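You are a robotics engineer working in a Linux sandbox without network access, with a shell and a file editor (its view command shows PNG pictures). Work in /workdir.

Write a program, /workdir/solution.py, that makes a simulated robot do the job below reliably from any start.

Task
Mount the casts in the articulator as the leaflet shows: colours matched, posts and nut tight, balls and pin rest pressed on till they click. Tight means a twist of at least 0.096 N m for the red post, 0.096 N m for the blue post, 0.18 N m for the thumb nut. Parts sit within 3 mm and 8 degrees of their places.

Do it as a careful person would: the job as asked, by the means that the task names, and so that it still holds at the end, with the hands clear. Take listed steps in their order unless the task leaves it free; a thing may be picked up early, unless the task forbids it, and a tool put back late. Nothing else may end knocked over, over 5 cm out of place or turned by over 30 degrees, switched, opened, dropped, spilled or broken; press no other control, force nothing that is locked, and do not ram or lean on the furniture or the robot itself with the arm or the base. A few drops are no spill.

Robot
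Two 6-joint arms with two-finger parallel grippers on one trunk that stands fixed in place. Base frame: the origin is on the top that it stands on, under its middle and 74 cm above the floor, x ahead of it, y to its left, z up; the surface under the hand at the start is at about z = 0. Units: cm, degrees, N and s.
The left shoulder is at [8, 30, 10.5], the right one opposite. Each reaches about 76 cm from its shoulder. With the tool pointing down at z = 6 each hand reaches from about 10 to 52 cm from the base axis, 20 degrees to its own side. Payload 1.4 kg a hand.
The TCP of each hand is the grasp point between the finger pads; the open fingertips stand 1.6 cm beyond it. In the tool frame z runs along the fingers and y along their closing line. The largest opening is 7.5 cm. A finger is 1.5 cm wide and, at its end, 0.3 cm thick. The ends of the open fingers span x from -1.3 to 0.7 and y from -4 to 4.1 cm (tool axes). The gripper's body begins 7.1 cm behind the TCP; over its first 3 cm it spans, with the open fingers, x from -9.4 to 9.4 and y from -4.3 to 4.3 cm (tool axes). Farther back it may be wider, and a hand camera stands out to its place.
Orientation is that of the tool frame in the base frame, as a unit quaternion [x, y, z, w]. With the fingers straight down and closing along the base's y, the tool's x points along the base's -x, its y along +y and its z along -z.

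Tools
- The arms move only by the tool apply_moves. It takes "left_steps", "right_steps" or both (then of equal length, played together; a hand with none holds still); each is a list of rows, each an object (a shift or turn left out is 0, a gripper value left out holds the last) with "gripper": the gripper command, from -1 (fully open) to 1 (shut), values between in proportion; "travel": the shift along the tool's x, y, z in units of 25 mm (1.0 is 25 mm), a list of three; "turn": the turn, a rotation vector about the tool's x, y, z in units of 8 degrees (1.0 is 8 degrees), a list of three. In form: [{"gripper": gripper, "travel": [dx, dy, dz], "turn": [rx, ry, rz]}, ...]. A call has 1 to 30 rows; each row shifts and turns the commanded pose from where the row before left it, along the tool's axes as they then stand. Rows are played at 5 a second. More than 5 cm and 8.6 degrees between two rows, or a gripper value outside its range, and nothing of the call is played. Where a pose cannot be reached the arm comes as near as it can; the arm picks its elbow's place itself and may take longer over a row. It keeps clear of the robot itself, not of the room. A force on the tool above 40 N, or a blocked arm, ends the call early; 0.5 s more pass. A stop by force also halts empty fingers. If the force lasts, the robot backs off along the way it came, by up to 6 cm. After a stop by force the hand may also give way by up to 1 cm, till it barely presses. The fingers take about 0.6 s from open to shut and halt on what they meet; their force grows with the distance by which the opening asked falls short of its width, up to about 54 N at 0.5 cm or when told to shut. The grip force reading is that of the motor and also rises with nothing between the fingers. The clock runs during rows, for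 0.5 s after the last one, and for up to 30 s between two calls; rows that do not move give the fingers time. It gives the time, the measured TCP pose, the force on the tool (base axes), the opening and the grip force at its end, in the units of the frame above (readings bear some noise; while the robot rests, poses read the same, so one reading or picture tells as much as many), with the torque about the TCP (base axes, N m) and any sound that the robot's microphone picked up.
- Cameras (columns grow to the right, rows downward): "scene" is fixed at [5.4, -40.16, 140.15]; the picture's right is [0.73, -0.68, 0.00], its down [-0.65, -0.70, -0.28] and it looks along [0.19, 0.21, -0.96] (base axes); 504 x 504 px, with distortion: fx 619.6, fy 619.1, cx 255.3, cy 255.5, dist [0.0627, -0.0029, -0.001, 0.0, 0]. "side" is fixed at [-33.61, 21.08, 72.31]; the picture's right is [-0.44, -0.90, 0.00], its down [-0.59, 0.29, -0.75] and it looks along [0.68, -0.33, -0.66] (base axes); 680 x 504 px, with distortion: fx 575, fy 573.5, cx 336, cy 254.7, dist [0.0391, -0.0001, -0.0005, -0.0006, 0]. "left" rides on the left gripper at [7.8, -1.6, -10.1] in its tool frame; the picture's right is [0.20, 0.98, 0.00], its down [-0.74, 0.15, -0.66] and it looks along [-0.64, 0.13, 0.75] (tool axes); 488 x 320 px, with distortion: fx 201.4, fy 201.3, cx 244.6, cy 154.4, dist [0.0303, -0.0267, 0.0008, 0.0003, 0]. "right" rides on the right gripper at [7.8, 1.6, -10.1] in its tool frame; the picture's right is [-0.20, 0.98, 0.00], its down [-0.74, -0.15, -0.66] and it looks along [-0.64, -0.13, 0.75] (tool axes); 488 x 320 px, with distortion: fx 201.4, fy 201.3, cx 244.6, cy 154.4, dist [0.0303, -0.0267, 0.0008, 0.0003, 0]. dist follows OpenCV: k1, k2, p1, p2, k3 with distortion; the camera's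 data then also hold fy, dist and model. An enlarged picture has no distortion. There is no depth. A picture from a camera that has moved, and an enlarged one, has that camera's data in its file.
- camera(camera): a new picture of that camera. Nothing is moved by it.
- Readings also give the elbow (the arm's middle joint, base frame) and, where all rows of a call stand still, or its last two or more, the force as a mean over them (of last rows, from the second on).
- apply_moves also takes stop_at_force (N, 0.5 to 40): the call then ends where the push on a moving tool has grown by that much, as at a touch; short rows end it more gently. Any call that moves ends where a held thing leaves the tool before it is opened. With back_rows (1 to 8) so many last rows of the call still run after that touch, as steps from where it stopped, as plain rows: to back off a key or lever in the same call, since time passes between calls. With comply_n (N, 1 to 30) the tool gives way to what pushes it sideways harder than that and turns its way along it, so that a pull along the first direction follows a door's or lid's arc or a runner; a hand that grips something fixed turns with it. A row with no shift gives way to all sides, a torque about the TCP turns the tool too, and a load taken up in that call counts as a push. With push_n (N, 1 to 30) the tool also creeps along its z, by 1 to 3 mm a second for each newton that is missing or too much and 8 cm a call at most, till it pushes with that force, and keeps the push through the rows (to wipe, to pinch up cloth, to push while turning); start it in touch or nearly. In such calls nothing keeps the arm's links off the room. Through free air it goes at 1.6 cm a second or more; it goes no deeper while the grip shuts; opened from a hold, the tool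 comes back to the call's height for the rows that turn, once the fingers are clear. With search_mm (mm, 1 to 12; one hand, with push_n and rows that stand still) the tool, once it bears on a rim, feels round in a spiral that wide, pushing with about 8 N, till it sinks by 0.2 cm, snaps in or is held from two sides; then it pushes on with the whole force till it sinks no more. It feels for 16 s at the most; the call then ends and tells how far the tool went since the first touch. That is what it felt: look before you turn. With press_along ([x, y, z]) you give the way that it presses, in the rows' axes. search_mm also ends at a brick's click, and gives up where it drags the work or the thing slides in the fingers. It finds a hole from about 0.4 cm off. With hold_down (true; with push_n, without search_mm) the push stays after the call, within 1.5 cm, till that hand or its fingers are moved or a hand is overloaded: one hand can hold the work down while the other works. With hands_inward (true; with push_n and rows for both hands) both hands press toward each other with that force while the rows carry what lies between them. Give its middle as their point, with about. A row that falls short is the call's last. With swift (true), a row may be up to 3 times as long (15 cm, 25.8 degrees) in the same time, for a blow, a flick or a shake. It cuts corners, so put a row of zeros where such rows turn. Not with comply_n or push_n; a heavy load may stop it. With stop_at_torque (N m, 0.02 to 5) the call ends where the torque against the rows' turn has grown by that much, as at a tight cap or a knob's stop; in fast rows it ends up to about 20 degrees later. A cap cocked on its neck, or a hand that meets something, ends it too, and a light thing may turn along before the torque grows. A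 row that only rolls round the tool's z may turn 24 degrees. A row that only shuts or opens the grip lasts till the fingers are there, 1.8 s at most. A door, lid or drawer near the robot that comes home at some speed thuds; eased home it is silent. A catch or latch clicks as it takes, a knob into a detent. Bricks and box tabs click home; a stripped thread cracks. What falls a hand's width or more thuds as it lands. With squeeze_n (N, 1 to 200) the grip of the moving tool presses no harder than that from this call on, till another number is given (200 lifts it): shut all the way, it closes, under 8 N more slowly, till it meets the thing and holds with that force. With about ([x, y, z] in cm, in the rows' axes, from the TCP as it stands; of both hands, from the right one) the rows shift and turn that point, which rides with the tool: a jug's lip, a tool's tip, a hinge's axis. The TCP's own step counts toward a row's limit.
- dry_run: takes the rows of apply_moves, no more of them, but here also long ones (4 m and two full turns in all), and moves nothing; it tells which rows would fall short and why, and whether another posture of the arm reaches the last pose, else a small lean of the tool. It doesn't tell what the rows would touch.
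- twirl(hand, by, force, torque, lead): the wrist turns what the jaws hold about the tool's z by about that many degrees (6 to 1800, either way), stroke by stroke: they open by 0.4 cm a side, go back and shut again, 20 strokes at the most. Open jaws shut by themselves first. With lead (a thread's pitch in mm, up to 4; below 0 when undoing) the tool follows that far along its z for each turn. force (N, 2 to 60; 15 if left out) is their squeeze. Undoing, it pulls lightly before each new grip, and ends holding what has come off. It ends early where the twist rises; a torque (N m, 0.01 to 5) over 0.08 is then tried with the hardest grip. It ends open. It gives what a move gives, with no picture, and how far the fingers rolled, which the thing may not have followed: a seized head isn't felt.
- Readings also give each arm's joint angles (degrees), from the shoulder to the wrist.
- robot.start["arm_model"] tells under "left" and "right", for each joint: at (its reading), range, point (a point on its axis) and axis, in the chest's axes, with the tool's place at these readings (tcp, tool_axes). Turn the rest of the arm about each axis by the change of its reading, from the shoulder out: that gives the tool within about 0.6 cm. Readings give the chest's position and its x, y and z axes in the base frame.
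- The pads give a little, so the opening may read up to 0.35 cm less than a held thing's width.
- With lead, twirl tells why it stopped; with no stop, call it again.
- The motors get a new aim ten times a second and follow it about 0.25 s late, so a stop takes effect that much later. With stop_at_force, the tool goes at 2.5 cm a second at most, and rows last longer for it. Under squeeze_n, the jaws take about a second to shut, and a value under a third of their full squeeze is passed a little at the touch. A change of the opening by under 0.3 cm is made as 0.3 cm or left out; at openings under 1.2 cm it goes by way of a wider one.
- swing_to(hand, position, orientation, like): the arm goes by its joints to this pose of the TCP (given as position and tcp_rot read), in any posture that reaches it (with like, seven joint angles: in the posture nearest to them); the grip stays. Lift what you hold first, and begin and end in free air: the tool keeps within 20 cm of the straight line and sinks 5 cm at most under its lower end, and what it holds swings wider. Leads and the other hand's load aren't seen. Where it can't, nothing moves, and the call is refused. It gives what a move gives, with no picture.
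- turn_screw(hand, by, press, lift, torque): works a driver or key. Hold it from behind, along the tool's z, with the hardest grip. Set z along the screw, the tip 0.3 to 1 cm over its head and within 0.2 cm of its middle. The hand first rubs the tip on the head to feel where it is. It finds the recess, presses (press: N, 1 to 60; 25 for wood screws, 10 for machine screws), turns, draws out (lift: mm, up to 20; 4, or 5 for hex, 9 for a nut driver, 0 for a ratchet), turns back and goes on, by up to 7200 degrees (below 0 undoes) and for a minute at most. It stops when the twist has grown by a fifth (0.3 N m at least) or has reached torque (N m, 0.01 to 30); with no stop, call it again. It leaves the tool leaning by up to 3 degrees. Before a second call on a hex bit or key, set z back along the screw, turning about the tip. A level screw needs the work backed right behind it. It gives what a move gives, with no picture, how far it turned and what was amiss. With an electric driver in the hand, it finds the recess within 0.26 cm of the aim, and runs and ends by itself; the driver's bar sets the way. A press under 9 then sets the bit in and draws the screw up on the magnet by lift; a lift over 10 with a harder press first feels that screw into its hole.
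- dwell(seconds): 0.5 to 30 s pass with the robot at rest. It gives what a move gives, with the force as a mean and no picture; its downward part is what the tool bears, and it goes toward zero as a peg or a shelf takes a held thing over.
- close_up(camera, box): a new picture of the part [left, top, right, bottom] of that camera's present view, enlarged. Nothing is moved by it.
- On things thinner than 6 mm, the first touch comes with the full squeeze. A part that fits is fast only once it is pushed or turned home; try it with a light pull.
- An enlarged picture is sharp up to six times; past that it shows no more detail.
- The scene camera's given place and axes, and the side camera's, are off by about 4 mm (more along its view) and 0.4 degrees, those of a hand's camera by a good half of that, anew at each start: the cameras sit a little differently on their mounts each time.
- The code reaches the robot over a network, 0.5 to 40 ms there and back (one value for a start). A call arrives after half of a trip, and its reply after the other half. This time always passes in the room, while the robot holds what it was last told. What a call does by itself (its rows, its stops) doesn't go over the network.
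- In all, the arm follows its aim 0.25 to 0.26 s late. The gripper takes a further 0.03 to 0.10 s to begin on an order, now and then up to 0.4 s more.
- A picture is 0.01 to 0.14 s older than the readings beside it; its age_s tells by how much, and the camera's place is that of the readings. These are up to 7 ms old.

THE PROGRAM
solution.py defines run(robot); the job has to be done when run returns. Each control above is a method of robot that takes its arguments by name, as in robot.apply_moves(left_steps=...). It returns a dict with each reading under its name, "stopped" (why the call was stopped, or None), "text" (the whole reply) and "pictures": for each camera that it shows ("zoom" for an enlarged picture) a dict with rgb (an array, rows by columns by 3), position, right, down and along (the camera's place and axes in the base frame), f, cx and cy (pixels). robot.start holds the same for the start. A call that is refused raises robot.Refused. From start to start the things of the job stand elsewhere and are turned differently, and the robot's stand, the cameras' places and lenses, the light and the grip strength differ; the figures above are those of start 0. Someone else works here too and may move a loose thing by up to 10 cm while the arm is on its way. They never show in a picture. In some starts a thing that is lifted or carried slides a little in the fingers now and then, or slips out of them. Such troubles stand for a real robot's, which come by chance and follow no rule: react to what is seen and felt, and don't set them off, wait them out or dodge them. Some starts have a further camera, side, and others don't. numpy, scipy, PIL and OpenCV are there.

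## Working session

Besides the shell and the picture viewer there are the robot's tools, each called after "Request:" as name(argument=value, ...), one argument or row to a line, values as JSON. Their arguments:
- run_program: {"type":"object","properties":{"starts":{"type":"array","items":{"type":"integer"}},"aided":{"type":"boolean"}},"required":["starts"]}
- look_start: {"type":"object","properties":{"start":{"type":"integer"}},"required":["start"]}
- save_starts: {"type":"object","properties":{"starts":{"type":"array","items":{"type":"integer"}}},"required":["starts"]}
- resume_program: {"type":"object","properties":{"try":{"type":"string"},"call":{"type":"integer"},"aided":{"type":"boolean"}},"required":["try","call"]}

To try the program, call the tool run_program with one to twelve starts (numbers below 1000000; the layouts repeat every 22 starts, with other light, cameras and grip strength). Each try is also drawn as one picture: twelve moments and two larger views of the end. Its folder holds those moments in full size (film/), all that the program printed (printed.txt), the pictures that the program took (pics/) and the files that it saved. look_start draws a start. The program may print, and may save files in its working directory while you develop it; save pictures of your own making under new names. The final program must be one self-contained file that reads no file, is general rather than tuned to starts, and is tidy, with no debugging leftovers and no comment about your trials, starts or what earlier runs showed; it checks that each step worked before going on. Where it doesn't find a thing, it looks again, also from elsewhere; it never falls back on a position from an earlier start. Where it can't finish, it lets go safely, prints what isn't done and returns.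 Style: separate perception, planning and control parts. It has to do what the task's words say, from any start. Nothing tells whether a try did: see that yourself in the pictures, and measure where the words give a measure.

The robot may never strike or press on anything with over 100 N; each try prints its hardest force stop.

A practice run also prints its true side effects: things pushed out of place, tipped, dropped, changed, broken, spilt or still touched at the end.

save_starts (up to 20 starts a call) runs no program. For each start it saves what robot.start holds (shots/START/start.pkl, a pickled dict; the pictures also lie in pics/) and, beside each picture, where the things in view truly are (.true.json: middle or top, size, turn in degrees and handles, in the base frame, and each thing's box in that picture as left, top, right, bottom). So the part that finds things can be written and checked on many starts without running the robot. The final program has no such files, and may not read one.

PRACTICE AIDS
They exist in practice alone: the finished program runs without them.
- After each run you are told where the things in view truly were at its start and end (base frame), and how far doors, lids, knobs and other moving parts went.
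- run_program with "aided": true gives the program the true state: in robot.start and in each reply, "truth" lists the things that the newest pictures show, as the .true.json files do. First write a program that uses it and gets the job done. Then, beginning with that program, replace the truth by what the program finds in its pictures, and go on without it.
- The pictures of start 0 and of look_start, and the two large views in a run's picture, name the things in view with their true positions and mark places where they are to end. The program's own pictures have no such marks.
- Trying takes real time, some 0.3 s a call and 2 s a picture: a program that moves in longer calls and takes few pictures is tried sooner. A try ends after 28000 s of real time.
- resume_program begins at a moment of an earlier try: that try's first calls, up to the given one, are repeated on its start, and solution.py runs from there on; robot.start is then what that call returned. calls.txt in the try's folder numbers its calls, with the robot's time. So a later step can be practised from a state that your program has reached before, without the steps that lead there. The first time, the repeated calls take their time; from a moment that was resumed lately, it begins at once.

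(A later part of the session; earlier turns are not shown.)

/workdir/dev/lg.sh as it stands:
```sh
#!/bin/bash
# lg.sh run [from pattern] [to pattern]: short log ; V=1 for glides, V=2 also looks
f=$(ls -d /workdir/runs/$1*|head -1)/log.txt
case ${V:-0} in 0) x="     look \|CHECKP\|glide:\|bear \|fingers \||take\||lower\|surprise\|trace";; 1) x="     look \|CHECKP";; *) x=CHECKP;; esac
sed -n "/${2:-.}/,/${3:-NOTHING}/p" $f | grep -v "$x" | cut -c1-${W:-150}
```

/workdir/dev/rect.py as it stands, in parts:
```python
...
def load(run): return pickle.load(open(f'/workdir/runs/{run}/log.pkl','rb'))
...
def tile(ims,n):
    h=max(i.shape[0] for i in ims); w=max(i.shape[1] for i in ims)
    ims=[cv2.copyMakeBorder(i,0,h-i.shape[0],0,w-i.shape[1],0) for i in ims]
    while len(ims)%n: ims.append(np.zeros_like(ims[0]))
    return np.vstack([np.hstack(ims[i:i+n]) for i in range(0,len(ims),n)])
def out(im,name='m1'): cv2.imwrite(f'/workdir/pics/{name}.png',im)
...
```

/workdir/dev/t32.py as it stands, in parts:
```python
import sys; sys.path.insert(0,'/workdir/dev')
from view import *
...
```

```bash
cd /workdir && cat src/c_xfinder.py
```

```text
# ======================================================================================
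# Perception: finding things on the table
# ======================================================================================

# Logarithms of red over green, of blue over green and of brightness, each against the table's: means, deviations.
COLOURS = {
    "table": ((0, 0.01, -0.05), (0.045, 0.055, 0.28)),
    "white": ((-0.14, 0.15, 0.63), (0.045, 0.05, 0.25)),
    "paper": ((-0.13, 0.13, 0.46), (0.045, 0.05, 0.3)),
    "grey": ((-0.13, 0.15, 0.25), (0.06, 0.06, 0.28)),
    "black": ((-0.11, 0.14, -0.6), (0.07, 0.08, 0.38)),
    "slate": ((-0.3, 0.28, 0.2), (0.08, 0.08, 0.3)),
    "red": ((0.7, 0.1, -0.2), (0.27, 0.08, 0.3)),
    "pink": ((0.69, 0.21, 0.02), (0.16, 0.06, 0.25)),
    "orange": ((0.38, -0.43, 0.07), (0.1, 0.16, 0.22)),
    "yellow": ((-0.04, -0.22, 0.3), (0.045, 0.08, 0.26)),
    "green": ((-0.75, -0.26, -0.08), (0.22, 0.1, 0.24)),
    "blue": ((-0.52, 0.58, -0.06), (0.22, 0.18, 0.3)),
}
ROBOT_COLOURS = ("white", "paper", "grey", "black", "slate")
WORKSPACE = np.array([(-12.0, -66.0), (92.0, 70.0)])
TABLE_MIDDLE = np.array([(8.0, -22.0), (44.0, 32.0)])
GLANCES = np.vstack([Z, unit(level(circle(0.55)[::5], 1))])


def shades(rgb):
    logs = np.log(rgb + 6)
    return np.stack([logs[..., 0] - logs[..., 1], logs[..., 2] - logs[..., 1], logs.mean(-1)], -1)


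def commonest_shade(samples, start):
    """The middle of the crowd of shades whose hue is near that of start."""
    for width in (0.1, 0.06):
        start = np.average(samples, 0, np.exp(-(norm((samples - start)[:, :2]) / width) ** 2) + 1e-9)
    return start


@dataclass
class Probes:
    """Points in and around a thing that show the same colour from most directions above it."""
    points: np.ndarray
    colours: np.ndarray
    weights: np.ndarray
    size: float

    def core(self):
        """The indices of the innermost probes of each of the thing's own colours."""
        order = np.argsort(norm(self.points[:, :2]))
        return np.concatenate([order[self.colours[order] == k][:2] for k in np.unique(self.colours) if k])


def make_probes(parts, blur):
    """Probes for shapes at poses (shape, pose) that stand together on the table, for a picture with this blur (cm)."""
    corners = np.vstack([carry(T, shape.corners) for shape, T in parts])
    size = norm(corners[:, :2]).max()
    random, border = np.random.default_rng(0), 0.9 + 0.1 * size
    inner = np.vstack([carry(T, random.dirichlet(np.full(len(s.corners), 2 / len(s.corners)), 150) @ s.corners)
                       for shape, T in parts for s in shape.solids]
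                      + [carry(T, level(random.dirichlet(np.ones(len(m.outline)), 20) @ m.outline, m.z))
                         for shape, T in parts for m in shape.marks])
    edges = np.vstack([carry(T, shape.points) for shape, T in parts])
    edges = random.choice(edges[edges[:, 2] < 12], 400)
    around = edges + level(circle(border), 0)[random.integers(ROUND, size=len(edges))] * random.uniform(0.5, 1, (len(edges), 1))
    points, seen = np.vstack([inner, around]), []
    for glance, aside in zip(np.vstack([GLANCES] * 2), level(circle(blur + 0.02 * size), 0)[::2]):
        eye = 150 * glance
        ends = points + aside
        ends = eye + (ends - eye) * eye[2] / (eye[2] - ends[:, 2:])
        shares, colours = zip(*(shape.colours_seen(point(inverse(T), eye), carry(inverse(T), ends)) for shape, T in parts))
        seen.append(np.where(np.isfinite(shares).any(0), np.array(colours)[np.argmin(shares, 0), np.arange(len(ends))], "table"))
    chosen, colours, weights = [], [], []
    for k, colour in enumerate(COLOURS):
        steady = (np.array(seen) == colour).mean(0)
        fine = np.flatnonzero(steady > 0.8)
        picks = spread_evenly(points[fine], size + (26 if colour == "table" else 14), 2 * blur + 0.04 * size)
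        chosen += fine[picks].tolist()
        colours += [k] * len(picks)
        weights += [max(len(picks), 1) ** -0.6] * len(picks)
    return Probes(points[chosen], np.array(colours), np.array(weights) / sum(weights), size)


def spread_evenly(points, count, apart):
    """The indices of up to so many points that lie as far apart as can be."""
    picks, away = [], np.full(len(points), np.inf)
    while len(picks) < count and away.max(initial=0) > apart:
        picks.append(int(away.argmax()))
        away = np.minimum(away, norm(points - points[picks[-1]]))
    return picks


class View:
    """A picture as maps of how well each colour fits, with what is known to hide the table left blank."""
    BLANK = 0.4

    def __init__(self, picture, where, arms, table=None):
        self.picture, self.back = picture, inverse(where)
        self.blank = np.any([self._covered(shape, T) for shape, T in arms], 0)
        shade = shades(cv2.GaussianBlur(picture.rgb, (0, 0), 0.6))
        if table is None:
            spots = level(grid_of(TABLE_MIDDLE, 1.0), 0)
            spots = spots[self.shows(spots)]
            samples = shade[self._pixels(spots)[:2]] if len(spots) > 100 else shade[::3, ::3].reshape(-1, 3)
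            self.table = commonest_shade(samples, np.median(samples, 0))
        else:
            self.table = commonest_shade(shade[::3, ::3].reshape(-1, 3), table)
        shade = (shade - self.table).astype(np.float32)
        likely = np.array([(1 + (((shade - np.float32(mean)) / np.float32(deviation)) ** 2).sum(-1) / 6) ** -4.5
                           for mean, deviation in COLOURS.values()])
        self.maps = likely / (0.8 * likely.max(0) + 0.2 * likely + 0.004)
        for colour, fits in zip(COLOURS, self.maps):
            fits[self.blank] = np.maximum(fits[self.blank] * (colour not in ROBOT_COLOURS), self.BLANK)

    def _covered(self, shape, T):
        """The pixels that a shape at the pose T in the camera's frame covers."""
        mask = np.zeros(self.picture.rgb.shape[:2], np.uint8)
        if isinstance(shape, Blob):
            centres = carry(T, shape.balls[:, :3])
            for pixel, depth, radius in zip(self.picture.project(centres), centres[:, 2], 1.2 * shape.balls[:, 3]):
                if depth > 2 * radius:
                    cv2.circle(mask, pixel.astype(int).tolist(), int(self.picture.focal * radius / depth), 1, -1)
        else:
            for corners in (carry(T, solid.corners) for solid in shape.solids):
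                if corners[:, 2].min() > 1:
                    cv2.fillConvexPoly(mask, cv2.convexHull(self.picture.project(corners).astype(np.int32)), 1)
        return mask > 0

    def hide(self, shape, T):
        """Blank out a thing that is known to be at the pose T in the room."""
        covered = self._covered(shape, self.back @ T)
        self.blank |= covered
        self.maps[:, covered] = self.BLANK

    def _pixels(self, points):
        seen = carry(self.back.astype(np.float32), points.astype(np.float32))
        pixels = self.picture.project(seen)
        columns, rows = np.moveaxis(np.round(pixels).clip(0, self.picture.size - 1).astype(int), -1, 0)
        return rows, columns, self.picture.inside(pixels, 0) & (seen[..., 2] > 2)

    def fitness(self, points, colours):
        """How well these colours fit at points of the room."""
        rows, columns, inside = self._pixels(points)
        return np.where(inside, self.maps[colours, rows, columns], self.BLANK)

    def score(self, probes, spots, yaw):
        """How well a thing fits at each spot (x, y) with this yaw."""
        return self.fitness(level(spots, 0)[:, None] + probes.points @ rot(yaw * Z).T, probes.colours) @ probes.weights

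    def by_colour(self, probes, row):
        """How well each of a thing's own colours fits where a row (score, x, y, yaw) puts it."""
        fitness = self.fitness(carry(flat_pose(*row[1:]), probes.points), probes.colours)
        return np.array([fitness[probes.colours == k].mean() for k in np.unique(probes.colours) if k])

    def shows(self, points):
        rows, columns, inside = self._pixels(points)
        return inside & ~self.blank[rows, columns]

    def suspects(self, probes, spots, yaws):
        """How well a thing fits at the likelier of these spots: rows of score, x, y and yaw, the best first."""
        places, core = level(spots, 0)[:, None], probes.core()
        places = places[self.fitness(places + probes.points[core] * Z, probes.colours[core]).max(1) > self.BLANK - 0.02]
        if len(places) > 1500:
            places = places[(self.fitness(places + level(circle(probes.size + 2)[::4], 0), 0) > 0.6).sum(1) > 1]
        spots = places[:, 0, :2]
        rows = np.vstack([np.c_[self.score(probes, spots, yaw), spots, np.full(len(spots), yaw)] for yaw in yaws])
        return rows[np.argsort(-rows[:, 0])[:20000]]


def grid_of(bounds, step):
    return np.stack(np.meshgrid(*(np.arange(low, high, step) for low, high in np.transpose(bounds))), -1).reshape(-1, 2)


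def distinct(rows, count, apart, turned_by=np.inf):
    """The first few rows (score, x, y, yaw) that differ by a distance or a turn."""
    out = []
    while len(rows) and len(out) < count:
        out.append(rows[0])
        rows = rows[(norm(rows[:, 1:3] - rows[0, 1:3]) > apart) | (np.abs(wrap(rows[:, 3] - rows[0, 3])) > turned_by)]
    return out


class Finder:
    """Searches whole pictures for things by their colours, and makes sure of each by its edges in a closer view."""

    def __init__(self, belief, eyes):
        self.belief, self.eyes = belief, eyes
        for name in SHAPES:
            belief.lose(name)
        for name, T in IN_BOARD.items():
            belief.put(name, "board", T, spread((0.1, 0.1, 0.05), (0.7, 0.7, 0)))

    def family(self, name):
        """A thing and what rides on it."""
        return [name] + [n for n in SHAPES if self.belief.frames[n].parent == name]

    def probes(self, name, stance, blur):
        return make_probes([(SHAPES[n], stance @ self.belief.relative(n, name)[0]) for n in self.family(name)], blur)

    def view(self, picture, camera, sought=(), table=None):
        view = View(picture, self.belief.pose(f"{camera} camera"), self.eyes.arms_in(camera), table)
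        for name in self.belief.known(SHAPES):
            if name not in sought:
                view.hide(SHAPES[name], self.belief.pose(name))
        return view

    def search(self, camera, names):
        """Look for lost things in all that a camera sees; returns those that stay lost."""
        overview = self.view(self.eyes.whole_picture(camera), camera)
        for name in sorted(names, key=lambda n: -SHAPES[n].radius):
            suspects = []
            for stance in stances(name):
                probes = self.probes(name, stance, 0.3)
                rows = overview.suspects(probes, grid_of(WORKSPACE, 0.35 + 0.06 * probes.size), yaws_for(probes.size, 1.0))
                suspects += [(row, stance) for row in distinct(plausible(name, rows), 3, probes.size) if row[0] > 0.6]
            suspects.sort(key=lambda suspect: -suspect[0][0])
            if any(self.confirm(camera, name, stance, row, overview.table) for row, stance in suspects[:4]):
                overview.back = inverse(self.belief.pose(f"{camera} camera"))
                for n in self.family(name):
                    overview.hide(SHAPES[n], self.belief.pose(n))
            else:
                self.belief.lose(name)
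        return [name for name in names if not self.belief.known([name])]

    def suppose(self, camera, name, stance, row):
        """Believe a thing to rest where a row (score, x, y, yaw) from a camera's picture says."""
        size, frame = SHAPES[name].radius, f"{camera} camera"
        self.belief.put(name, None, flat_pose(*row[1:]) @ stance, spread(0.5, 2) if name in SCENERY else spread(0.01, 0.1))
        self.belief.stir(name, 10, np.clip(16 / size, 5, 12) * (name not in ROUND_PARTS or lies(stance)))
        T = self.belief.relative(name, frame)[0]
        sight = unit(inverse(T)[:3, 3])
        across = (np.eye(3) - np.outer(sight, sight)) / (0.15 + 0.05 * size) ** 2
        self.belief.absorb([(name, frame, T, block_diag(across, np.zeros((3, 3))), np.zeros(6))])

    def confirm(self, camera, name, stance, row, table):
        """Take a closer look at a suspect; where it is the thing, the belief learns its place."""
        family, probes = self.family(name), self.probes(name, stance, 0.06)
        self.suppose(camera, name, stance, row)
        picture = self.eyes.picture(camera, np.vstack([carry(self.belief.pose(n), SHAPES[n].corners) for n in family]), 3.0)
        view, reach = self.view(picture, camera, family, table), 1 + 0.1 * probes.size
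        rows = view.suspects(probes, grid_of([row[1:3] - reach, row[1:3] + reach], reach / 10), yaws_for(probes.size, 0.2))
        rows, tried = plausible(name, rows), []
        for row in distinct(rows, 1 if name in ROUND_PARTS and not lies(stance) else 5, np.inf, 25 * DEG):
            fitness = view.by_colour(probes, row)
            if row[0] > max(rows[0, 0] - 0.1, 0.7) and ("plate" not in name or fitness.min() > 0.45):
                self.suppose(camera, name, stance, row)
                fits = self.eyes.fit(picture, camera, family)
                match = np.average([fits[n].match for n in family], weights=[fits[n].length + 1e-6 for n in family])
                if fits[name].good and match > 0.45 or "ball" in name and row[0] > 0.78:
                    tried.append((match + row[0], row, fits))
                if match > 0.7:
                    break
        if tried:
            _, row, fits = max(tried, key=lambda t: t[0])
            self.suppose(camera, name, stance, row)
            self.eyes.absorb(camera, fits, name)
        return bool(tried)

    def gone(self, names):
        """Those of the things that the scene camera should see in their places, but doesn't."""
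        view = self.view(self.eyes.whole_picture("scene"), "scene", [n for name in names for n in self.family(name)])
        missing = []
        for name in names:
            T = self.belief.pose(name)
            middle = point(T, SHAPES[name].centre) * (1, 1, 0)
            probes = self.probes(name, shifted(T, -middle), 0.3)
            spots = middle[:2] + grid_of([(-0.6, -0.6), (0.7, 0.7)], 0.3)
            fitness = view.by_colour(probes, np.r_[0, spots[view.score(probes, spots, 0).argmax()], 0])
            if view.shows(middle + probes.points).mean() > 0.8 and fitness.max() < 0.55:
                missing.append(name)
        return missing


def plausible(name, rows):
    """The rows (score, x, y, yaw) that may be true: the leaflet faces the robot."""
    return rows[np.sin(np.arctan2(rows[:, 2], rows[:, 1]) - rows[:, 3]) > 0.3] if name == "leaflet" else rows


def yaws_for(size, step):
    """Yaws between which the far end of a thing of this size moves by about a step."""
    return np.linspace(0, 2 * np.pi, int(np.clip(2 * np.pi * size / step, 16, 90)), endpoint=False)
```

```bash
cd /workdir && V=2 W=190 dev/lg.sh 038_start11 "do red ball" "TROUBLE in find" | grep -v "search .* lost" | head -50; python3 dev/view.py 038_start11 335-383 4
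```

```text
[334 471s] do red ball
[335 471s]    plan leg(right grip(tilt 60) [28.43 10.14  9.3 ] c5.4 last) -14.999999999999998
[336 476s] ||take right red ball grip(tilt 60)
[338 478s]      surprise red ball as right sees it 87
[338 478s]      surprise red ball as right sees it 77
[338 478s]      surprise red ball as right sees it 60
[338 478s]      surprise red ball as right sees it 39
[338 478s]      surprise red ball as right sees it 21
[338 478s]     look r red ball m0.78 l12 d0.33
[340 481s]     look r red ball m0.03 l12 d1.16
[346 481s]     look r red ball m0.03 l12 d0.28
[346 481s] |||||TROUBLE in sight : the red ball is not where it was @ ['sight']
[346 481s] |recover red ball the red ball is not where it was
[347 484s]    astray 36.43 -8.20 94.1
[348 485s]    fingers 4.44 0.1 {}
[349 486s] ||find [red ball]
[352 486s]    plan leg(right grip(tilt 90) [ 38.   -43.29   0.89] c5.3 relay) -14.999999999999998
[352 486s] ||take right red ball grip(tilt 90)
[354 494s]     look r red ball m0.59 l5 d0.31
[356 496s]     look r red ball m0.63 l9 d0.48
[358 498s]     look r red ball m0.88 l11 d0.13
[360 499s]     look r red ball m0.87 l11 d0.23
[361 500s]   truth red ball [27.9, -34.0, 0.9] yaw 84.0 tilt 90 [-0.4, 2.2] belief [ 28.35 -34.27   0.89] yaw 175.9 tilt 90.0
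[362 501s]    fingers 1.72 35.4 {'squeeze_n': 35}
[364 502s]     look r red ball m0.78 l7 d0.28
[364 502s]    in hand [-0.01  0.01 -0.01 -0.04  1.05 -0.15]
[364 502s] |||set_down right red ball .
[366 505s]     look r red ball m0.73 l7 d0.24
[368 507s]    glide: miss [-0.16  0.01 -0.18] F [-4.3  2.8 -1.3] (-0.8, 91)
[369 508s]    glide: miss [ 0.03 -0.    0.01] F [-0.9 -0.6  1.1] (-0.9, 91)
[369 508s]   truth red ball [37.6, -41.7, 0.4] yaw -1.0 tilt 91 [-0.9, 1.6] belief [ 38.02 -41.98   0.74] yaw 88.9 tilt 90.2
[370 509s]    fingers 3.12 0.1 {}
[372 510s]     look r red ball m0.30 l12 d1.21
[372 510s]   truth red ball [37.6, -41.8, -7.1] yaw -2.0 tilt 90 [-8.4, -5.8] belief [ 37.91 -41.81   0.89] yaw 90.0 tilt 90.0
[372 510s]    plan leg(right grip(tilt -60) [28.5  10.07  9.3 ] c4.5 last) -14.999999999999998
[372 510s] ||take right red ball grip(tilt -60)
[374 515s]     look r red ball m0.28 l8 d0.88
[376 518s]     look r red ball m0.27 l10 d0.35
[382 518s]     look r red ball m0.28 l9 d2.04
[382 518s] |||||TROUBLE in sight : the red ball is not where it was @ ['sight']
[382 518s] |recover red ball the red ball is not where it was
[383 523s]    astray 53.99 -8.45 90.0
[384 524s]    fingers 4.42 0.0 {}
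[385 525s] ||find [red ball]
[501 627s]     > apply_moves {'stopped': 'stopped in row 7 (right hand): the arm was blocked (forearm on something outside); the commanded pose is now the measured one', 'the right forearm l
[501 627s] |||TROUBLE in find : not found: red ball @ ['find']
```

View /workdir/pics/m1.png

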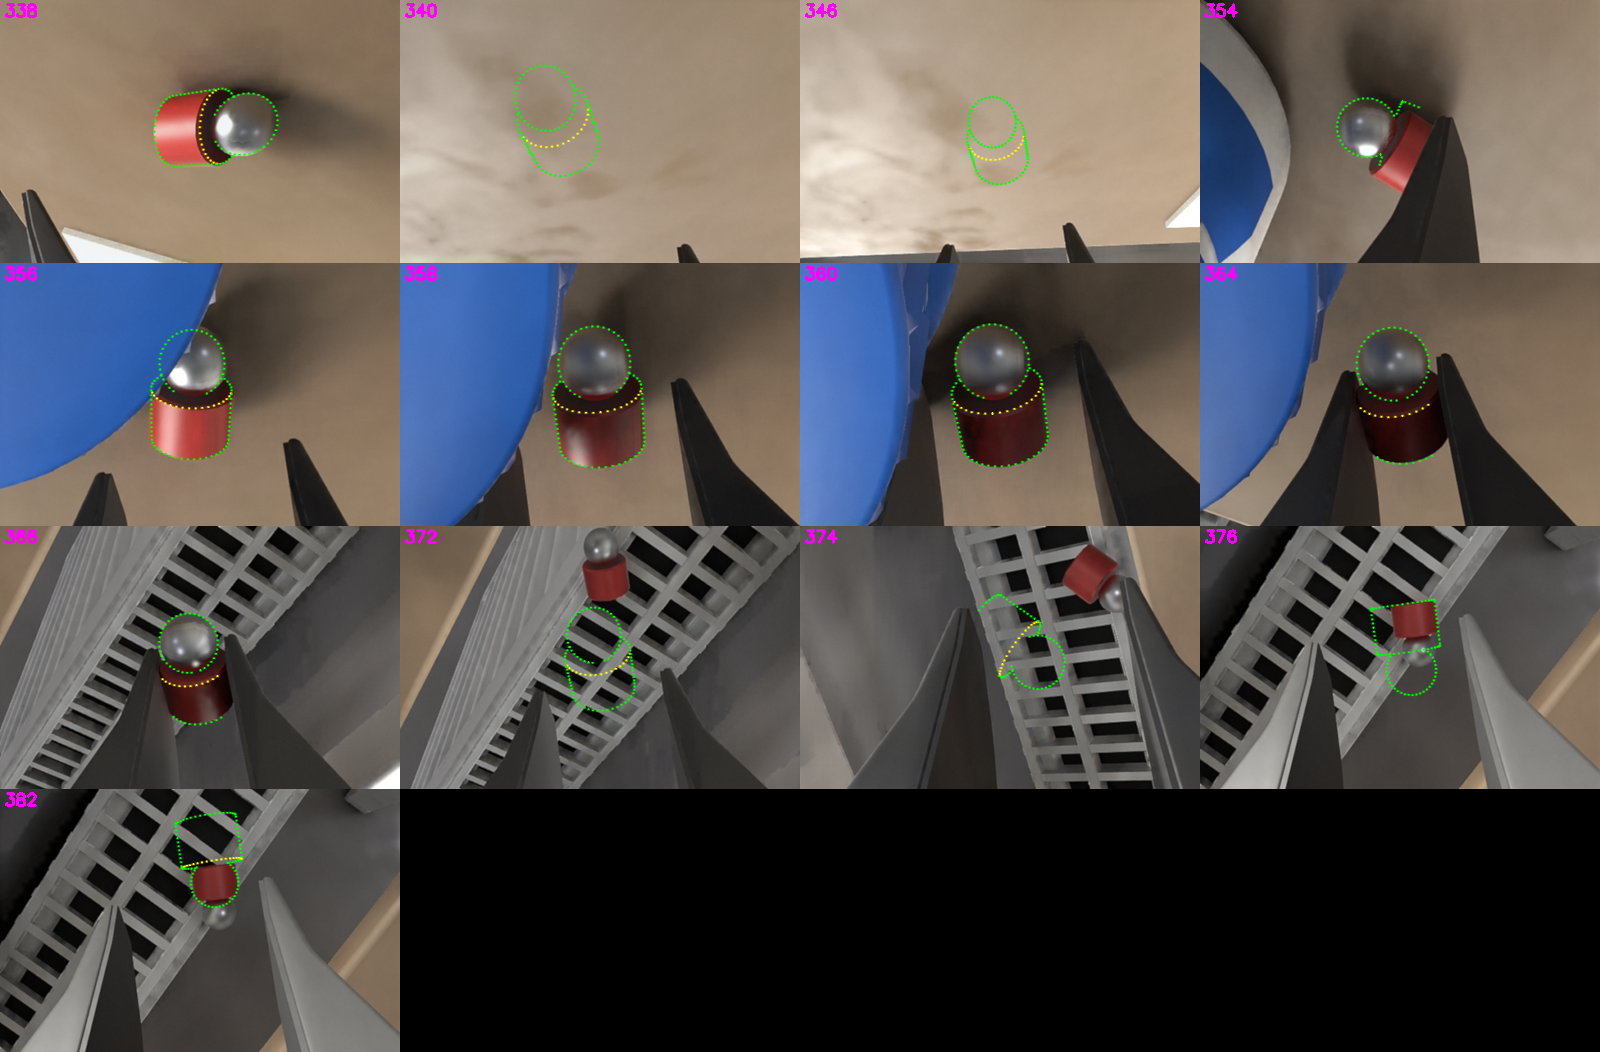

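```bash
cd /workdir && grep -h "leant on\|blocked" runs/038_start*/log.txt | cut -c1-330 | awk '{k=$0; sub(/^\[[^]]*\]/,"",k); gsub(/[0-9.]+/,"",k); if(!(k in s)){s[k]=1; print}}' | head -12; grep -c "leant on" runs/038_start*/log.txt | grep -v ":0"; V=2 W=250 dev/lg.sh 038_start20 "do wax bite" "NOTHING" | head -14; python3 - <<'EOF'
import cv2,numpy as np
ims=[cv2.imread(f'/workdir/shots/{n}/pics/000_scene.png') for n in (11,13,14,17,18,20)]
for im,n in zip(ims,(11,13,14,17,18,20)): cv2.putText(im,str(n),(4,20),0,.7,(255,0,255),2)
cv2.imwrite('/workdir/pics/m1.png',np.vstack([np.hstack(ims[:3]),np.hstack(ims[3:])]))
EOF
```

```text
[501 627s]     > apply_moves {'stopped': 'stopped in row 7 (right hand): the arm was blocked (forearm on something outside); the commanded pose is now the measured one', 'the right forearm leant on something, up to 17 N': '', 'stops so far': 1, 'stopped in row 7 (right hand)': 'the arm was blocked (forearm on something outside);
[620 732s]     > apply_moves {'stopped': 'stopped in row 8 (right hand): the arm was blocked; the commanded pose is now the measured one', 'the right forearm leant on something, up to 30 N': '', 'stops so far': 2, 'stopped in row 8 (right hand)': 'the arm was blocked; the commanded pose is now the measured one'}
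[865 947s]     > apply_moves {'the right forearm leant on something, up to 5 N': '', 'stops so far': 4}
[715 818s]     > apply_moves {'stopped': 'stopped in row 9 (right hand): the arm was blocked (hand on something outside); the commanded pose is now the measured one', 'the right forearm leant on something, up to 20 N': '', 'stops so far': 1, 'stopped in row 9 (right hand)': 'the arm was blocked (hand on something outside); the c
runs/038_start11/log.txt:5
runs/038_start20/log.txt:8
[713 814s] do wax bite
[714 814s]    plan leg(left grip(tilt -30 skew 30) [ 17. -12.   0.] c1.5 relay) -59.99999999999999
[715 818s]     > apply_moves {'stopped': 'stopped in row 9 (right hand): the arm was blocked (hand on something outside); the commanded pose is now the measured one', 'the right forearm leant on something, up to 20 N': '', 'stops so far': 1, 'stopped
[715 818s] ||TROUBLE in attempt : the right arm touched something @ ['attempt', 'fetch', 'use', 'park', 'go', 'travel', 'command', 'call']
[715 818s] |recover wax bite the right arm touched something
[716 820s]     > dwell {'stops so far': 1}
[716 820s]    astray 42.34 -5.83 149.0
[717 820s]     > apply_moves {'stops so far': 1}
[717 820s]    fingers 7.48 0.1 {}
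[718 821s]     > apply_moves {'stops so far': 1}
[719 821s]    plan leg(left grip(tilt -30 skew 30) [ 17. -12.   0.] c1.5 relay) -59.99999999999999
[720 824s]     > swing_to {'stops so far': 1}
[721 825s]     > apply_moves {'stopped': 'stopped in row 5 (right hand): the arm was blocked; the commanded pose is now the measured one', 'the right forearm leant on something, up to 29 N': '', 'stops so far': 2, 'stopped in row 5 (right hand)': 'th
[721 825s] ||TROUBLE in attempt : the right arm touched something @ ['attempt', 'fetch', 'use', 'park', 'go', 'travel', 'command', 'call']
```

View /workdir/pics/m1.png

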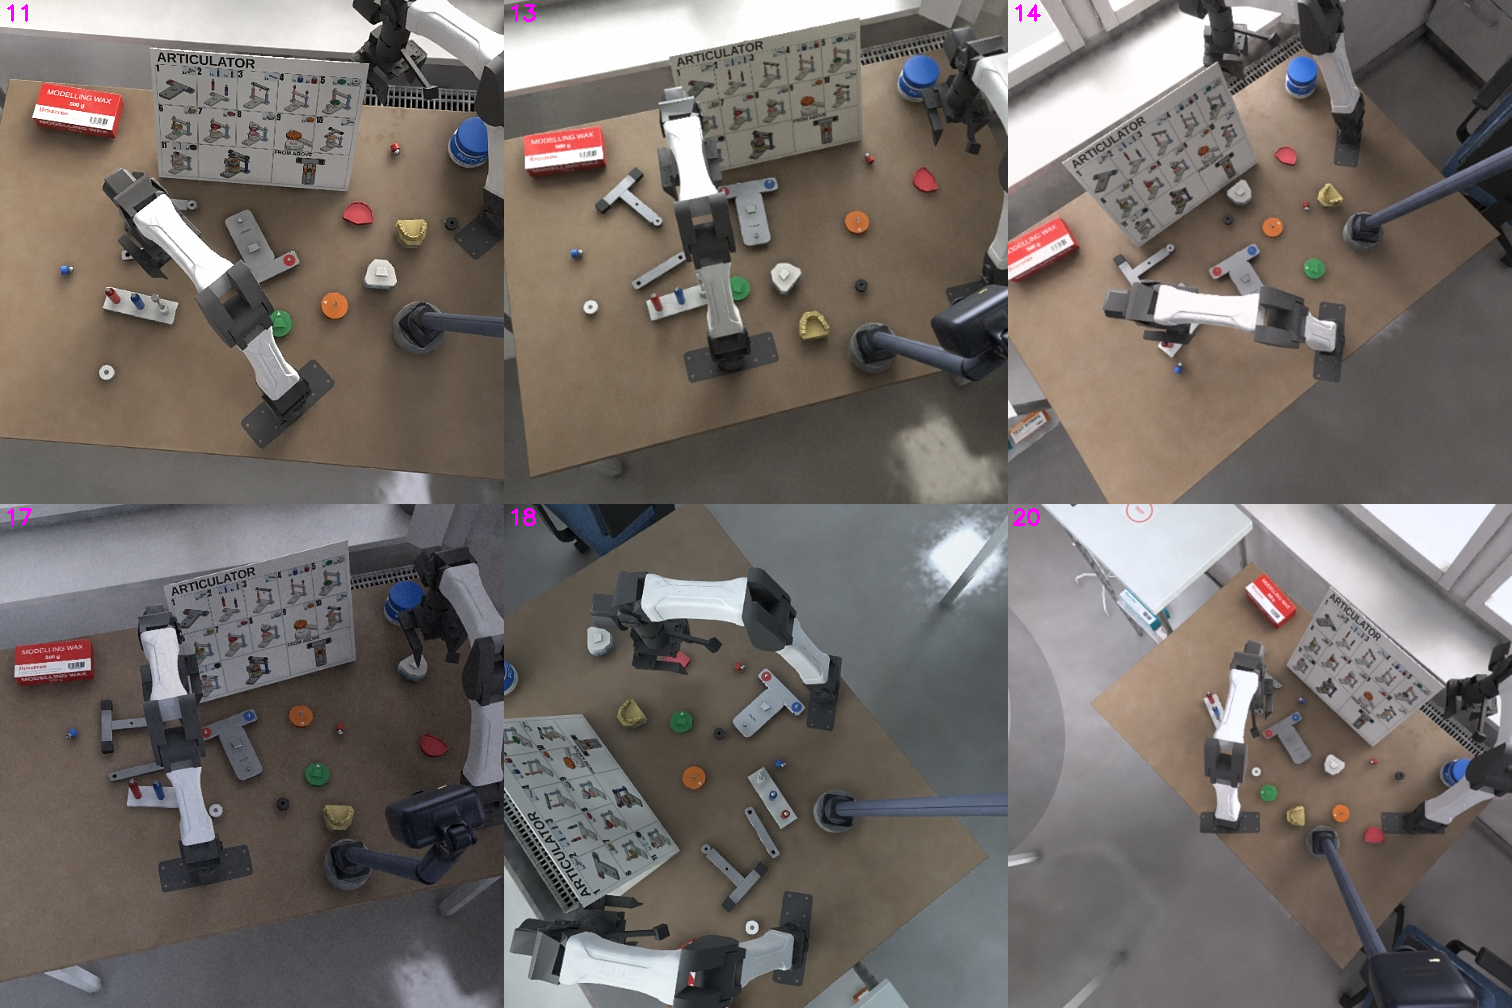

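```bash
cd /workdir && ls shots/*/pics/000_side.png | tr '\n' ' '; python3 - <<'EOF'
import cv2,numpy as np,glob
fs=[f for f in [f'/workdir/shots/{n}/pics/000_side.png' for n in (11,20,4,50,14,15,0,18,1,2,3)] if glob.glob(f)][:4]
ims=[cv2.resize(cv2.imread(f),(680,504)) for f in fs]
for im,f in zip(ims,fs): cv2.putText(im,f.split('/')[3],(4,20),0,.7,(255,0,255),2)
cv2.imwrite('/workdir/pics/m1.png',np.vstack([np.hstack(ims[:2]),np.hstack(ims[2:])]))
EOF
```

```text
shots/0/pics/000_side.png shots/1/pics/000_side.png shots/10/pics/000_side.png shots/11/pics/000_side.png shots/12/pics/000_side.png shots/13/pics/000_side.png shots/14/pics/000_side.png shots/15/pics/000_side.png shots/16/pics/000_side.png shots/17/pics/000_side.png shots/18/pics/000_side.png shots/19/pics/000_side.png shots/2/pics/000_side.png shots/20/pics/000_side.png shots/21/pics/000_side.png shots/22/pics/000_side.png shots/23/pics/000_side.png shots/29/pics/000_side.png shots/3/pics/000_side.png shots/4/pics/000_side.png shots/5/pics/000_side.png shots/50/pics/000_side.png shots/51/pics/000_side.png shots/8/pics/000_side.png shots/9/pics/000_side.png 
```

View /workdir/pics/m1.png

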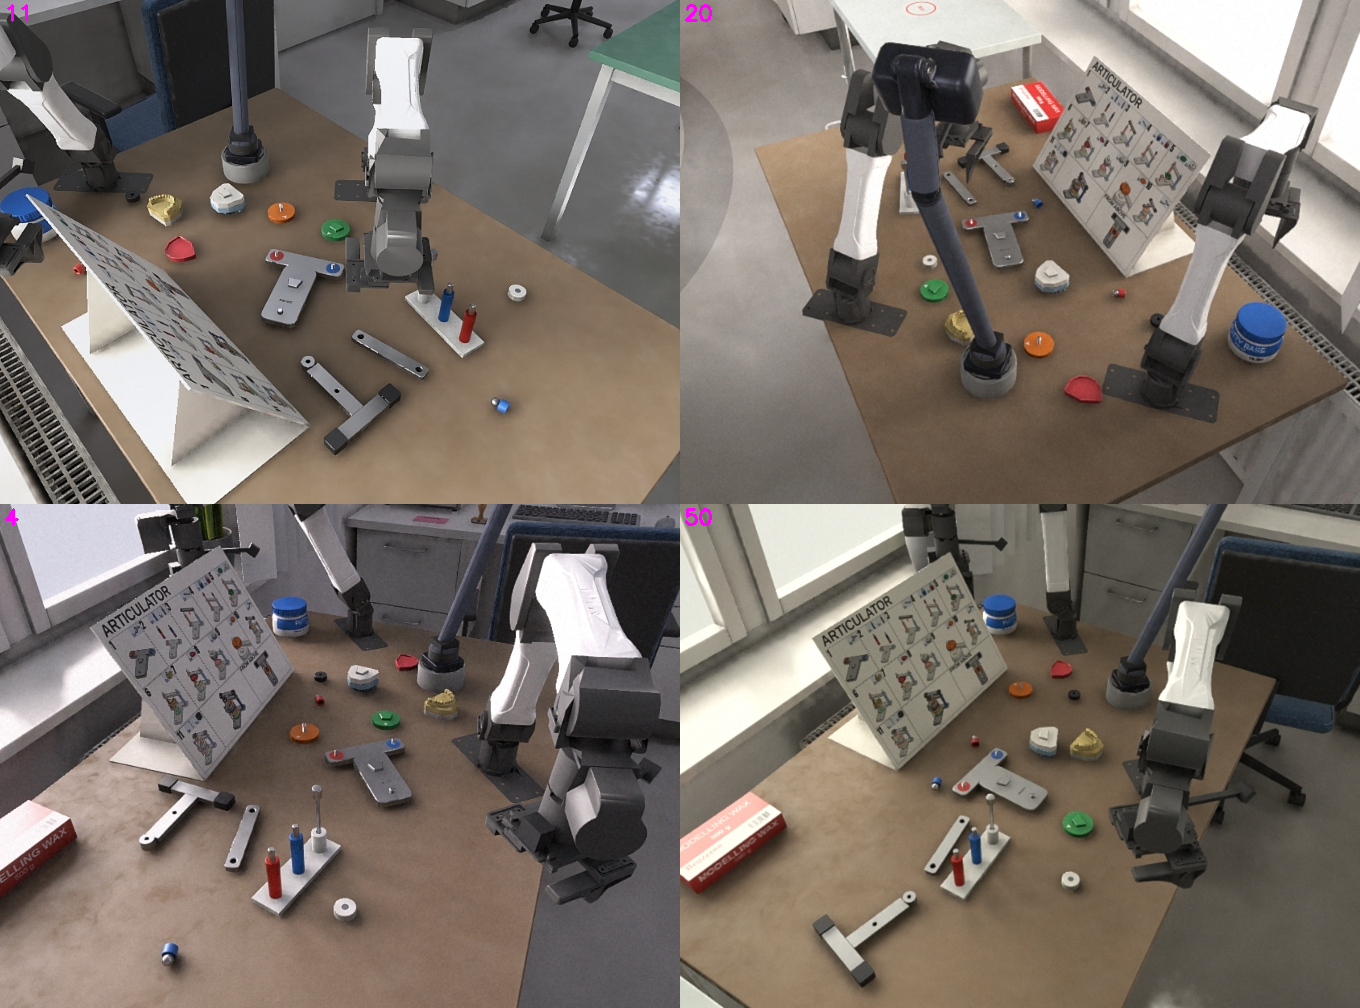

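```bash
cd /workdir && V=0 W=200 dev/lg.sh 038_start14 "do upper cast" | grep -v "search .* lost" | head -24; echo; V=2 W=200 dev/lg.sh 038_start18 "do blue post" "TROUBLE in find" | grep -v "search .* lost" | sed -n '14,50p'; python3 - <<'EOF'
import cv2,numpy as np
a=cv2.imread('/workdir/runs/038_start14/film.png'); b=cv2.imread('/workdir/runs/038_start18/film.png'); print(a.shape)
EOF
ls runs/038_start14/film | tail -4
```

```text
[894 1430s] do upper cast
[895 1430s]    plan None -14.999999999999998
[895 1430s] ||inspect upper cast
[895 1430s] |||TROUBLE in inspect : the left arm does not reach there @ ['inspect', 'go']
[895 1430s] |recover upper cast the left arm does not reach there
[896 1433s]    astray 69.13 -6.47 22.2
[899 1435s]    plan None -14.999999999999998
[899 1435s] ||inspect upper cast
[899 1435s] |||TROUBLE in inspect : the left arm does not reach there @ ['inspect', 'go']
[899 1435s] |recover upper cast the left arm does not reach there
[900 1438s]    astray 69.13 -6.47 22.2
[903 1440s]    plan None -14.999999999999998
[903 1440s] ||inspect upper cast
[903 1440s] |||TROUBLE in inspect : the left arm does not reach there @ ['inspect', 'go']
[903 1440s] |recover upper cast the left arm does not reach there
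[904 1442s]    astray 69.13 -6.47 22.2
[907 1444s]    plan None -14.999999999999998
[907 1444s] ||inspect upper cast
[907 1444s] |||TROUBLE in inspect : the left arm does not reach there @ ['inspect', 'go']
[907 1444s] |recover upper cast the left arm does not reach there
[908 1446s]    astray 69.13 -6.47 22.2
[911 1448s]    plan None -14.999999999999998
[911 1448s] ||inspect upper cast
[911 1448s] |||TROUBLE in inspect : the left arm does not reach there @ ['inspect', 'go']

[41 66s]     look l base m0.69 l69 d0.53
[43 71s]    fingers seen m0.67 [  7.75  -1.42 -10.06]
[44 71s]     look l base m0.84 l156 d0.53
[44 71s]    cal [1.41 0.5  0.09] [ 0.14 -0.46 -0.65  0.07  0.58  3.32 -1.95  1.98] mount [  7.72  -1.44 -10.07]
[44 71s] ||slide_base leg(right grip(tilt 0) [ 23.32 -24.39   0.  ] c2.7 last)
[47 78s]     look r base m0.84 l218 d0.06
[49 81s]     look r base m0.70 l123 d0.03
[51 82s]     look r base m0.75 l173 d0.05
[54 84s]     look r base m0.76 l164 d0.05
[54 84s]   truth base [20.9, -22.9, 1.4] yaw 142.0 tilt 0 [0.0, 2.7] belief [ 20.56 -22.93   1.5 ] yaw 141.8 tilt 0.0
[55 87s]    fingers 6.38 34.2 {'squeeze_n': 40}
[58 91s]    fingers 7.5 0.8 {}
[60 92s]     look r base m0.75 l148 d0.60
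[60 92s]   truth base [23.3, -23.0, 1.4] yaw 128.0 tilt 0 [0.0, 2.7] belief [ 23.32 -23.37   1.5 ] yaw 127.7 tilt 0.1
[60 92s]    plan leg(right grip(tilt 0) [ 14.86 -22.97   1.51] c2.2 last) -14.999999999999998
[60 92s] ||take right blue post grip(tilt 0)
[62 96s]     look r blue post m0.85 l20 d0.17
[64 99s]     look r blue post m0.83 l20 d0.07
[66 101s]     look r blue post m0.83 l23 d0.12
[70 104s]     look r blue post m0.83 l24 d0.16
[70 104s]   truth blue post [15.3, -1.2, 5.2] yaw -49.0 tilt 0 [0.8, 9.6] belief [15.26 -1.46  5.19] yaw -48.6 tilt 0.1
[71 106s]    fingers 1.71 21.3 {'squeeze_n': 25}
[73 107s]     look r blue post m0.80 l23 d0.07
[73 107s]    in hand [ 0.14 -0.02 -0.12  0.3  -0.34 -0.18]
[73 107s] |||lower right blue post .
[74 109s]     > apply_moves {'stopped': 'stopped in row 4 (right hand): the held thing left the tool; the commanded pose is now the measured one', 'stopped in row 4 (right hand)': 'the held thing left
[74 109s] ||||TROUBLE in lower : a part slipped out of the right hand @ ['lower', 'go_over', 'go', 'travel', 'command', 'call']
[74 109s] |recover blue post a part slipped out of the right hand
[75 110s]    astray 24.27 8.12 16.6
[76 111s]    fingers 2.3 0.1 {}
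[78 112s] ||find [blue post]
[205 240s] |||TROUBLE in find : not found: blue post @ ['find']
(1000, 1280, 3)
08_863s.png
09_1024s.png
10_1268s.png
11_1465s.png
```

```bash
cd /workdir && grep -n "upper cast" runs/038_start14/log.txt | cut -c1-170 | head -14; ls runs/038_start14/pics | wc -l; ls runs/038_start14/pics | sed -n '1,6p'; python3 - <<'EOF'
import cv2,numpy as np,glob
def near(run,n,kind=''):
    fs=sorted(glob.glob(f'/workdir/runs/{run}/pics/*.png')); print([f.split('/')[-1] for f in fs if abs(int(f.split('/')[-1].split('_')[0])-n)<4])
near('038_start14',232); near('038_start18',79); near('038_start13',3)
EOF
sed -n '230,236p' runs/038_start14/calls.txt
```

```text
173:[232 395s]    gone ['upper cast']
174:[232 395s] ||find [upper cast]
175:[236 395s]    search scene 1 lost ['upper cast']
176:[240 395s]    search left 1 lost ['upper cast']
177:[245 428s]    search scene 1 lost ['upper cast']
178:[251 454s]    search scene 1 lost ['upper cast']
192:[272 510s]    gone ['upper cast']
193:[272 510s] ||find [upper cast]
194:[276 510s]    search scene 1 lost ['upper cast']
195:[280 510s]    search left 1 lost ['upper cast']
196:[285 547s]    search scene 1 lost ['upper cast']
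197:[291 578s]    search scene 1 lost ['upper cast']
240:[347 665s]    gone ['upper cast']
241:[347 665s] ||find [upper cast]
862
000_left.json
000_left.png
000_right.json
000_right.png
000_scene.json
000_scene.png
['233_zoom.png']
['076_zoom.png', '078_zoom.png', '080_zoom.png']
['000_left.png', '000_right.png', '000_scene.png', '000_side.png', '001_zoom.png', '002_zoom.png', '003_zoom.png', '004_zoom.png', '005_zoom.png']
230 392.9 s close_up
231 394.9 s apply_moves
232 395.0 s close_up
233 395.5 s close_up
234 396.4 s close_up
235 408.8 s close_up
236 409.1 s close_up
```

```bash
cd /workdir && ls runs/038_start14/pics | grep png | sed -n '100,125p' | tr '\n' ' '; grep -n "close_up" runs/038_start14/calls.txt | awk -F'[: ]' '{n++; if($2==232) print "232 is zoom no",n}'; grep -n "close_up" runs/038_start18/calls.txt | awk -F'[: ]' '{n++; if($2>=79 && $2<=84) print $2,"is zoom no",n}'; cat runs/038_start18/pics/080_zoom.json | head -c 600
```

```text
267_zoom.png 269_zoom.png 270_zoom.png 271_zoom.png 272_zoom.png 273_zoom.png 274_zoom.png 276_zoom.png 277_zoom.png 278_zoom.png 280_zoom.png 281_zoom.png 282_zoom.png 284_zoom.png 287_zoom.png 288_zoom.png 289_zoom.png 291_zoom.png 293_zoom.png 294_zoom.png 295_zoom.png 296_zoom.png 300_zoom.png 302_zoom.png 303_zoom.png 304_zoom.png 232 is zoom no 97
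79 is zoom no 45
80 is zoom no 46
81 is zoom no 47
82 is zoom no 48
83 is zoom no 49
84 is zoom no 50
{"position": [8.95, -6.43, 18.37], "right": [-0.7263, 0.6859, 0.0433], "down": [0.5137, 0.5001, 0.6971], "along": [0.4566, 0.5286, -0.7156], "f": 590.6, "cx": 239.5, "cy": 266.4, "age_s": 0.031}
```

```bash
cd /workdir && cat > dev/pics.py <<'EOF'
"""pics.py run lo-hi [cols] [scene|hand] : raw pictures of a run -> pics/m1.png"""
import sys,glob,json,cv2,numpy as np
sys.path.insert(0,'/workdir/dev')
from rect import tile,out
ims=[]
for run,spec in zip(sys.argv[1].split('+'),sys.argv[2].split('+')):
  for f in sorted(glob.glob(f'/workdir/runs/{run}/pics/*_zoom.png'),key=lambda f:int(f.split('/')[-1].split('_')[0])):
    n=int(f.split('/')[-1].split('_')[0]); j=json.load(open(f[:-3]+'json')); scene=j['position'][2]>75
    if any(int((a.split('-')*2)[0])<=n<=int((a.split('-')*2)[1]) for a in spec.split(',')) and (len(sys.argv)<5 or (sys.argv[4]=='scene')==scene):
        im=cv2.imread(f); cols=int(sys.argv[3]); w=1600//cols; im=cv2.resize(im,(w,int(im.shape[0]*w/im.shape[1])),interpolation=cv2.INTER_AREA)
        cv2.putText(im,str(n),(4,16),0,.55,(255,0,255),2); ims.append(im)
print(len(ims)); out(tile(ims[:16],cols))
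EOF
cat dev/rect.py | head -20; python3 dev/pics.py 038_start14+038_start18 226-252+76-90 4 scene
```

```text
from lib0 import *
def load(run): return pickle.load(open(f'/workdir/runs/{run}/log.pkl','rb'))
def rect(p,T,xr,yr,ppc=60,grid=1,plane='xy',off=0):
    xs=np.arange(xr[0],xr[1],1/ppc); ys=np.arange(yr[1],yr[0],-1/ppc)
    X,Y=np.meshgrid(xs,ys); Z=np.full_like(X,off)
    L={'xy':(X,Y,Z),'xz':(X,Z,Y),'yz':(Z,X,Y)}[plane]
    P=np.stack(L,-1)@T[:3,:3].T+T[:3,3]
    uv=proj(p,P).astype(np.float32)
    im=cv2.remap(np.ascontiguousarray(p['rgb'][:,:,::-1]),uv[...,0]-.5,uv[...,1]-.5,cv2.INTER_CUBIC)
    for x in np.arange(np.ceil(xr[0]/grid)*grid,xr[1],grid):
        for y in np.arange(np.ceil(yr[0]/grid)*grid,yr[1],grid):
            u=int(round((x-xr[0])*ppc)); v=int(round((yr[1]-y)*ppc))
            cv2.circle(im,(u,v),1 if (abs(x)+abs(y))>1e-6 else 3,(0,255,255),-1)
    return im
def tile(ims,n):
    h=max(i.shape[0] for i in ims); w=max(i.shape[1] for i in ims)
    ims=[cv2.copyMakeBorder(i,0,h-i.shape[0],0,w-i.shape[1],0) for i in ims]
    while len(ims)%n: ims.append(np.zeros_like(ims[0]))
    return np.vstack([np.hstack(ims[i:i+n]) for i in range(0,len(ims),n)])
def out(im,name='m1'): cv2.imwrite(f'/workdir/pics/{name}.png',im)
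0Traceback (most recent call last):
  File "/workdir/dev/pics.py", line 12, in <module>
    print(len(ims)); out(tile(ims[:16],cols))
                                       ^^^^
NameError: name 'cols' is not defined
```

View /workdir/pics/m1.png

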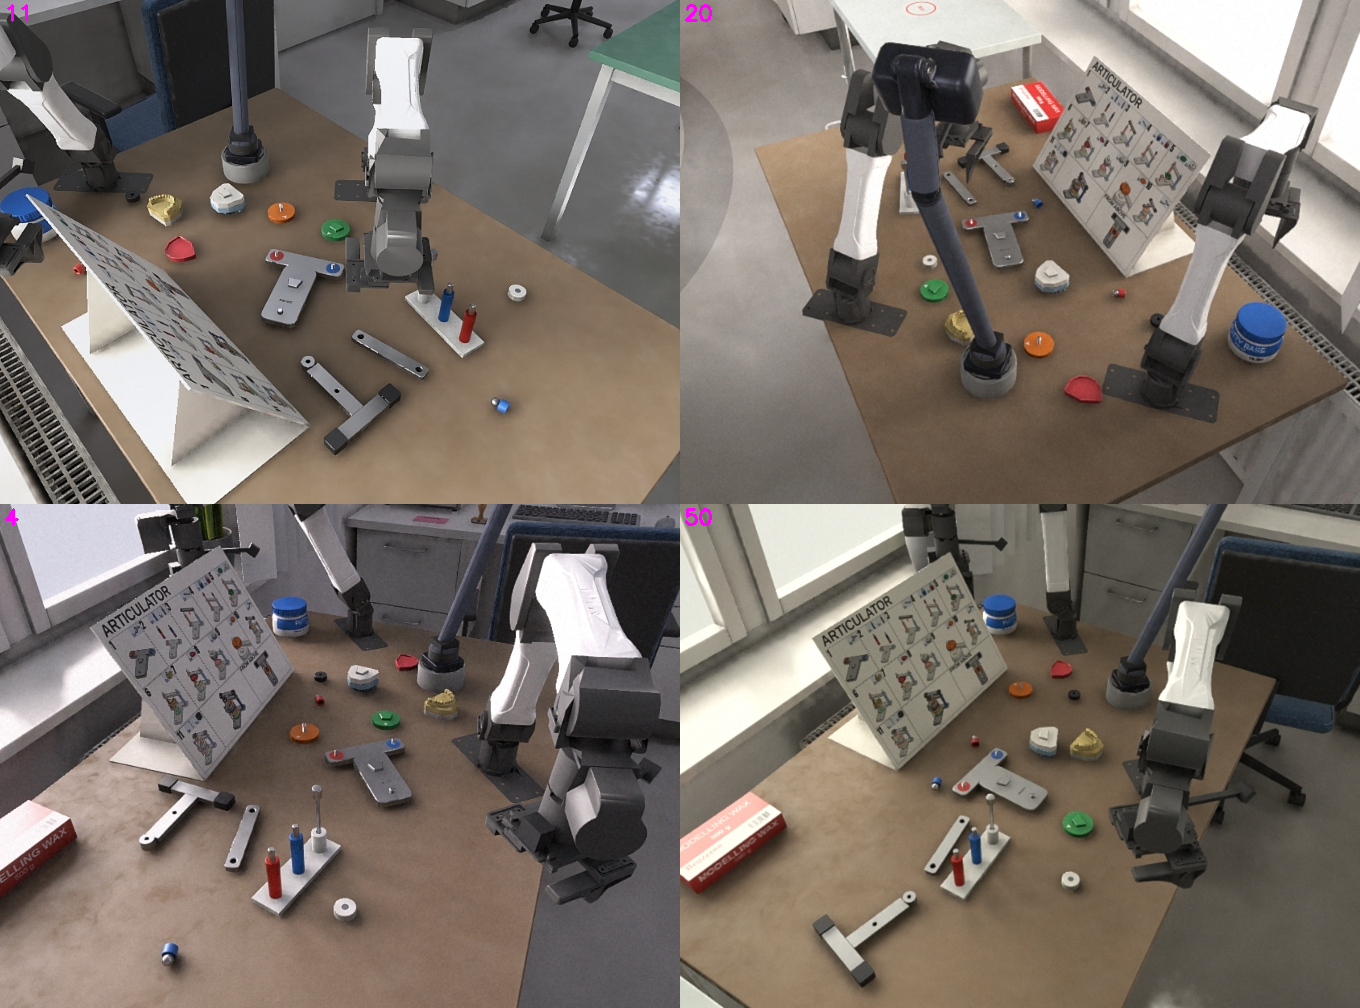

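```bash
cd /workdir && python3 - <<'EOF'
import glob,json
for run in ('038_start14','038_start18','038_start13'):
    fs=sorted(glob.glob(f'runs/{run}/pics/*_zoom.json'),key=lambda f:int(f.split('/')[-1].split('_')[0]))
    print(run,len(fs),[int(f.split('/')[-1].split('_')[0]) for f in fs if json.load(open(f))['position'][2]>75][:60], json.load(open(f'runs/{run}/pics/000_scene.json'))['position'])
EOF
```

```text
038_start14 427 [1, 2, 3, 4, 6, 7, 8, 10, 11, 12, 13, 14, 16, 17, 18, 19, 20, 22, 23, 24, 25, 26, 27, 29, 35, 36, 37, 39, 40, 86, 168, 187, 269, 270, 271, 272, 273, 280, 281, 282, 284, 287, 288, 289, 291, 293, 294, 295, 296, 311, 312, 313, 314, 315, 316, 317, 324, 325, 326, 328] [22.72, 37.5, 108.65]
038_start18 338 [1, 2, 3, 4, 6, 7, 8, 10, 11, 12, 13, 14, 16, 17, 18, 19, 21, 28, 29, 30, 31, 94, 95, 96, 97, 99, 100, 109, 110, 111, 112, 113, 117, 118, 119, 120, 121, 123, 124, 126, 127, 128, 132, 133, 134, 135, 136, 239, 240, 241, 242, 243, 244, 252, 253, 254, 255, 256, 259, 260] [17.49, 9.8, 110.21]
038_start13 124 [1, 2, 3, 4, 5, 7, 8, 9, 10, 11, 13, 14, 15, 16, 17, 19, 20, 21, 22, 24, 25, 26, 27, 34, 35, 36, 38, 39, 40, 41, 42, 43, 44, 45, 47, 48, 50, 51, 54, 55, 57, 58, 59, 60, 61, 64, 65, 66, 67, 68, 69, 73, 74, 75, 76] [-27.31, 31.96, 143.74]
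```

```bash
cd /workdir && python3 dev/pics.py 038_start14+038_start18 168,269,270,271,273,311+94,95 4 scene
```

```text
8
```

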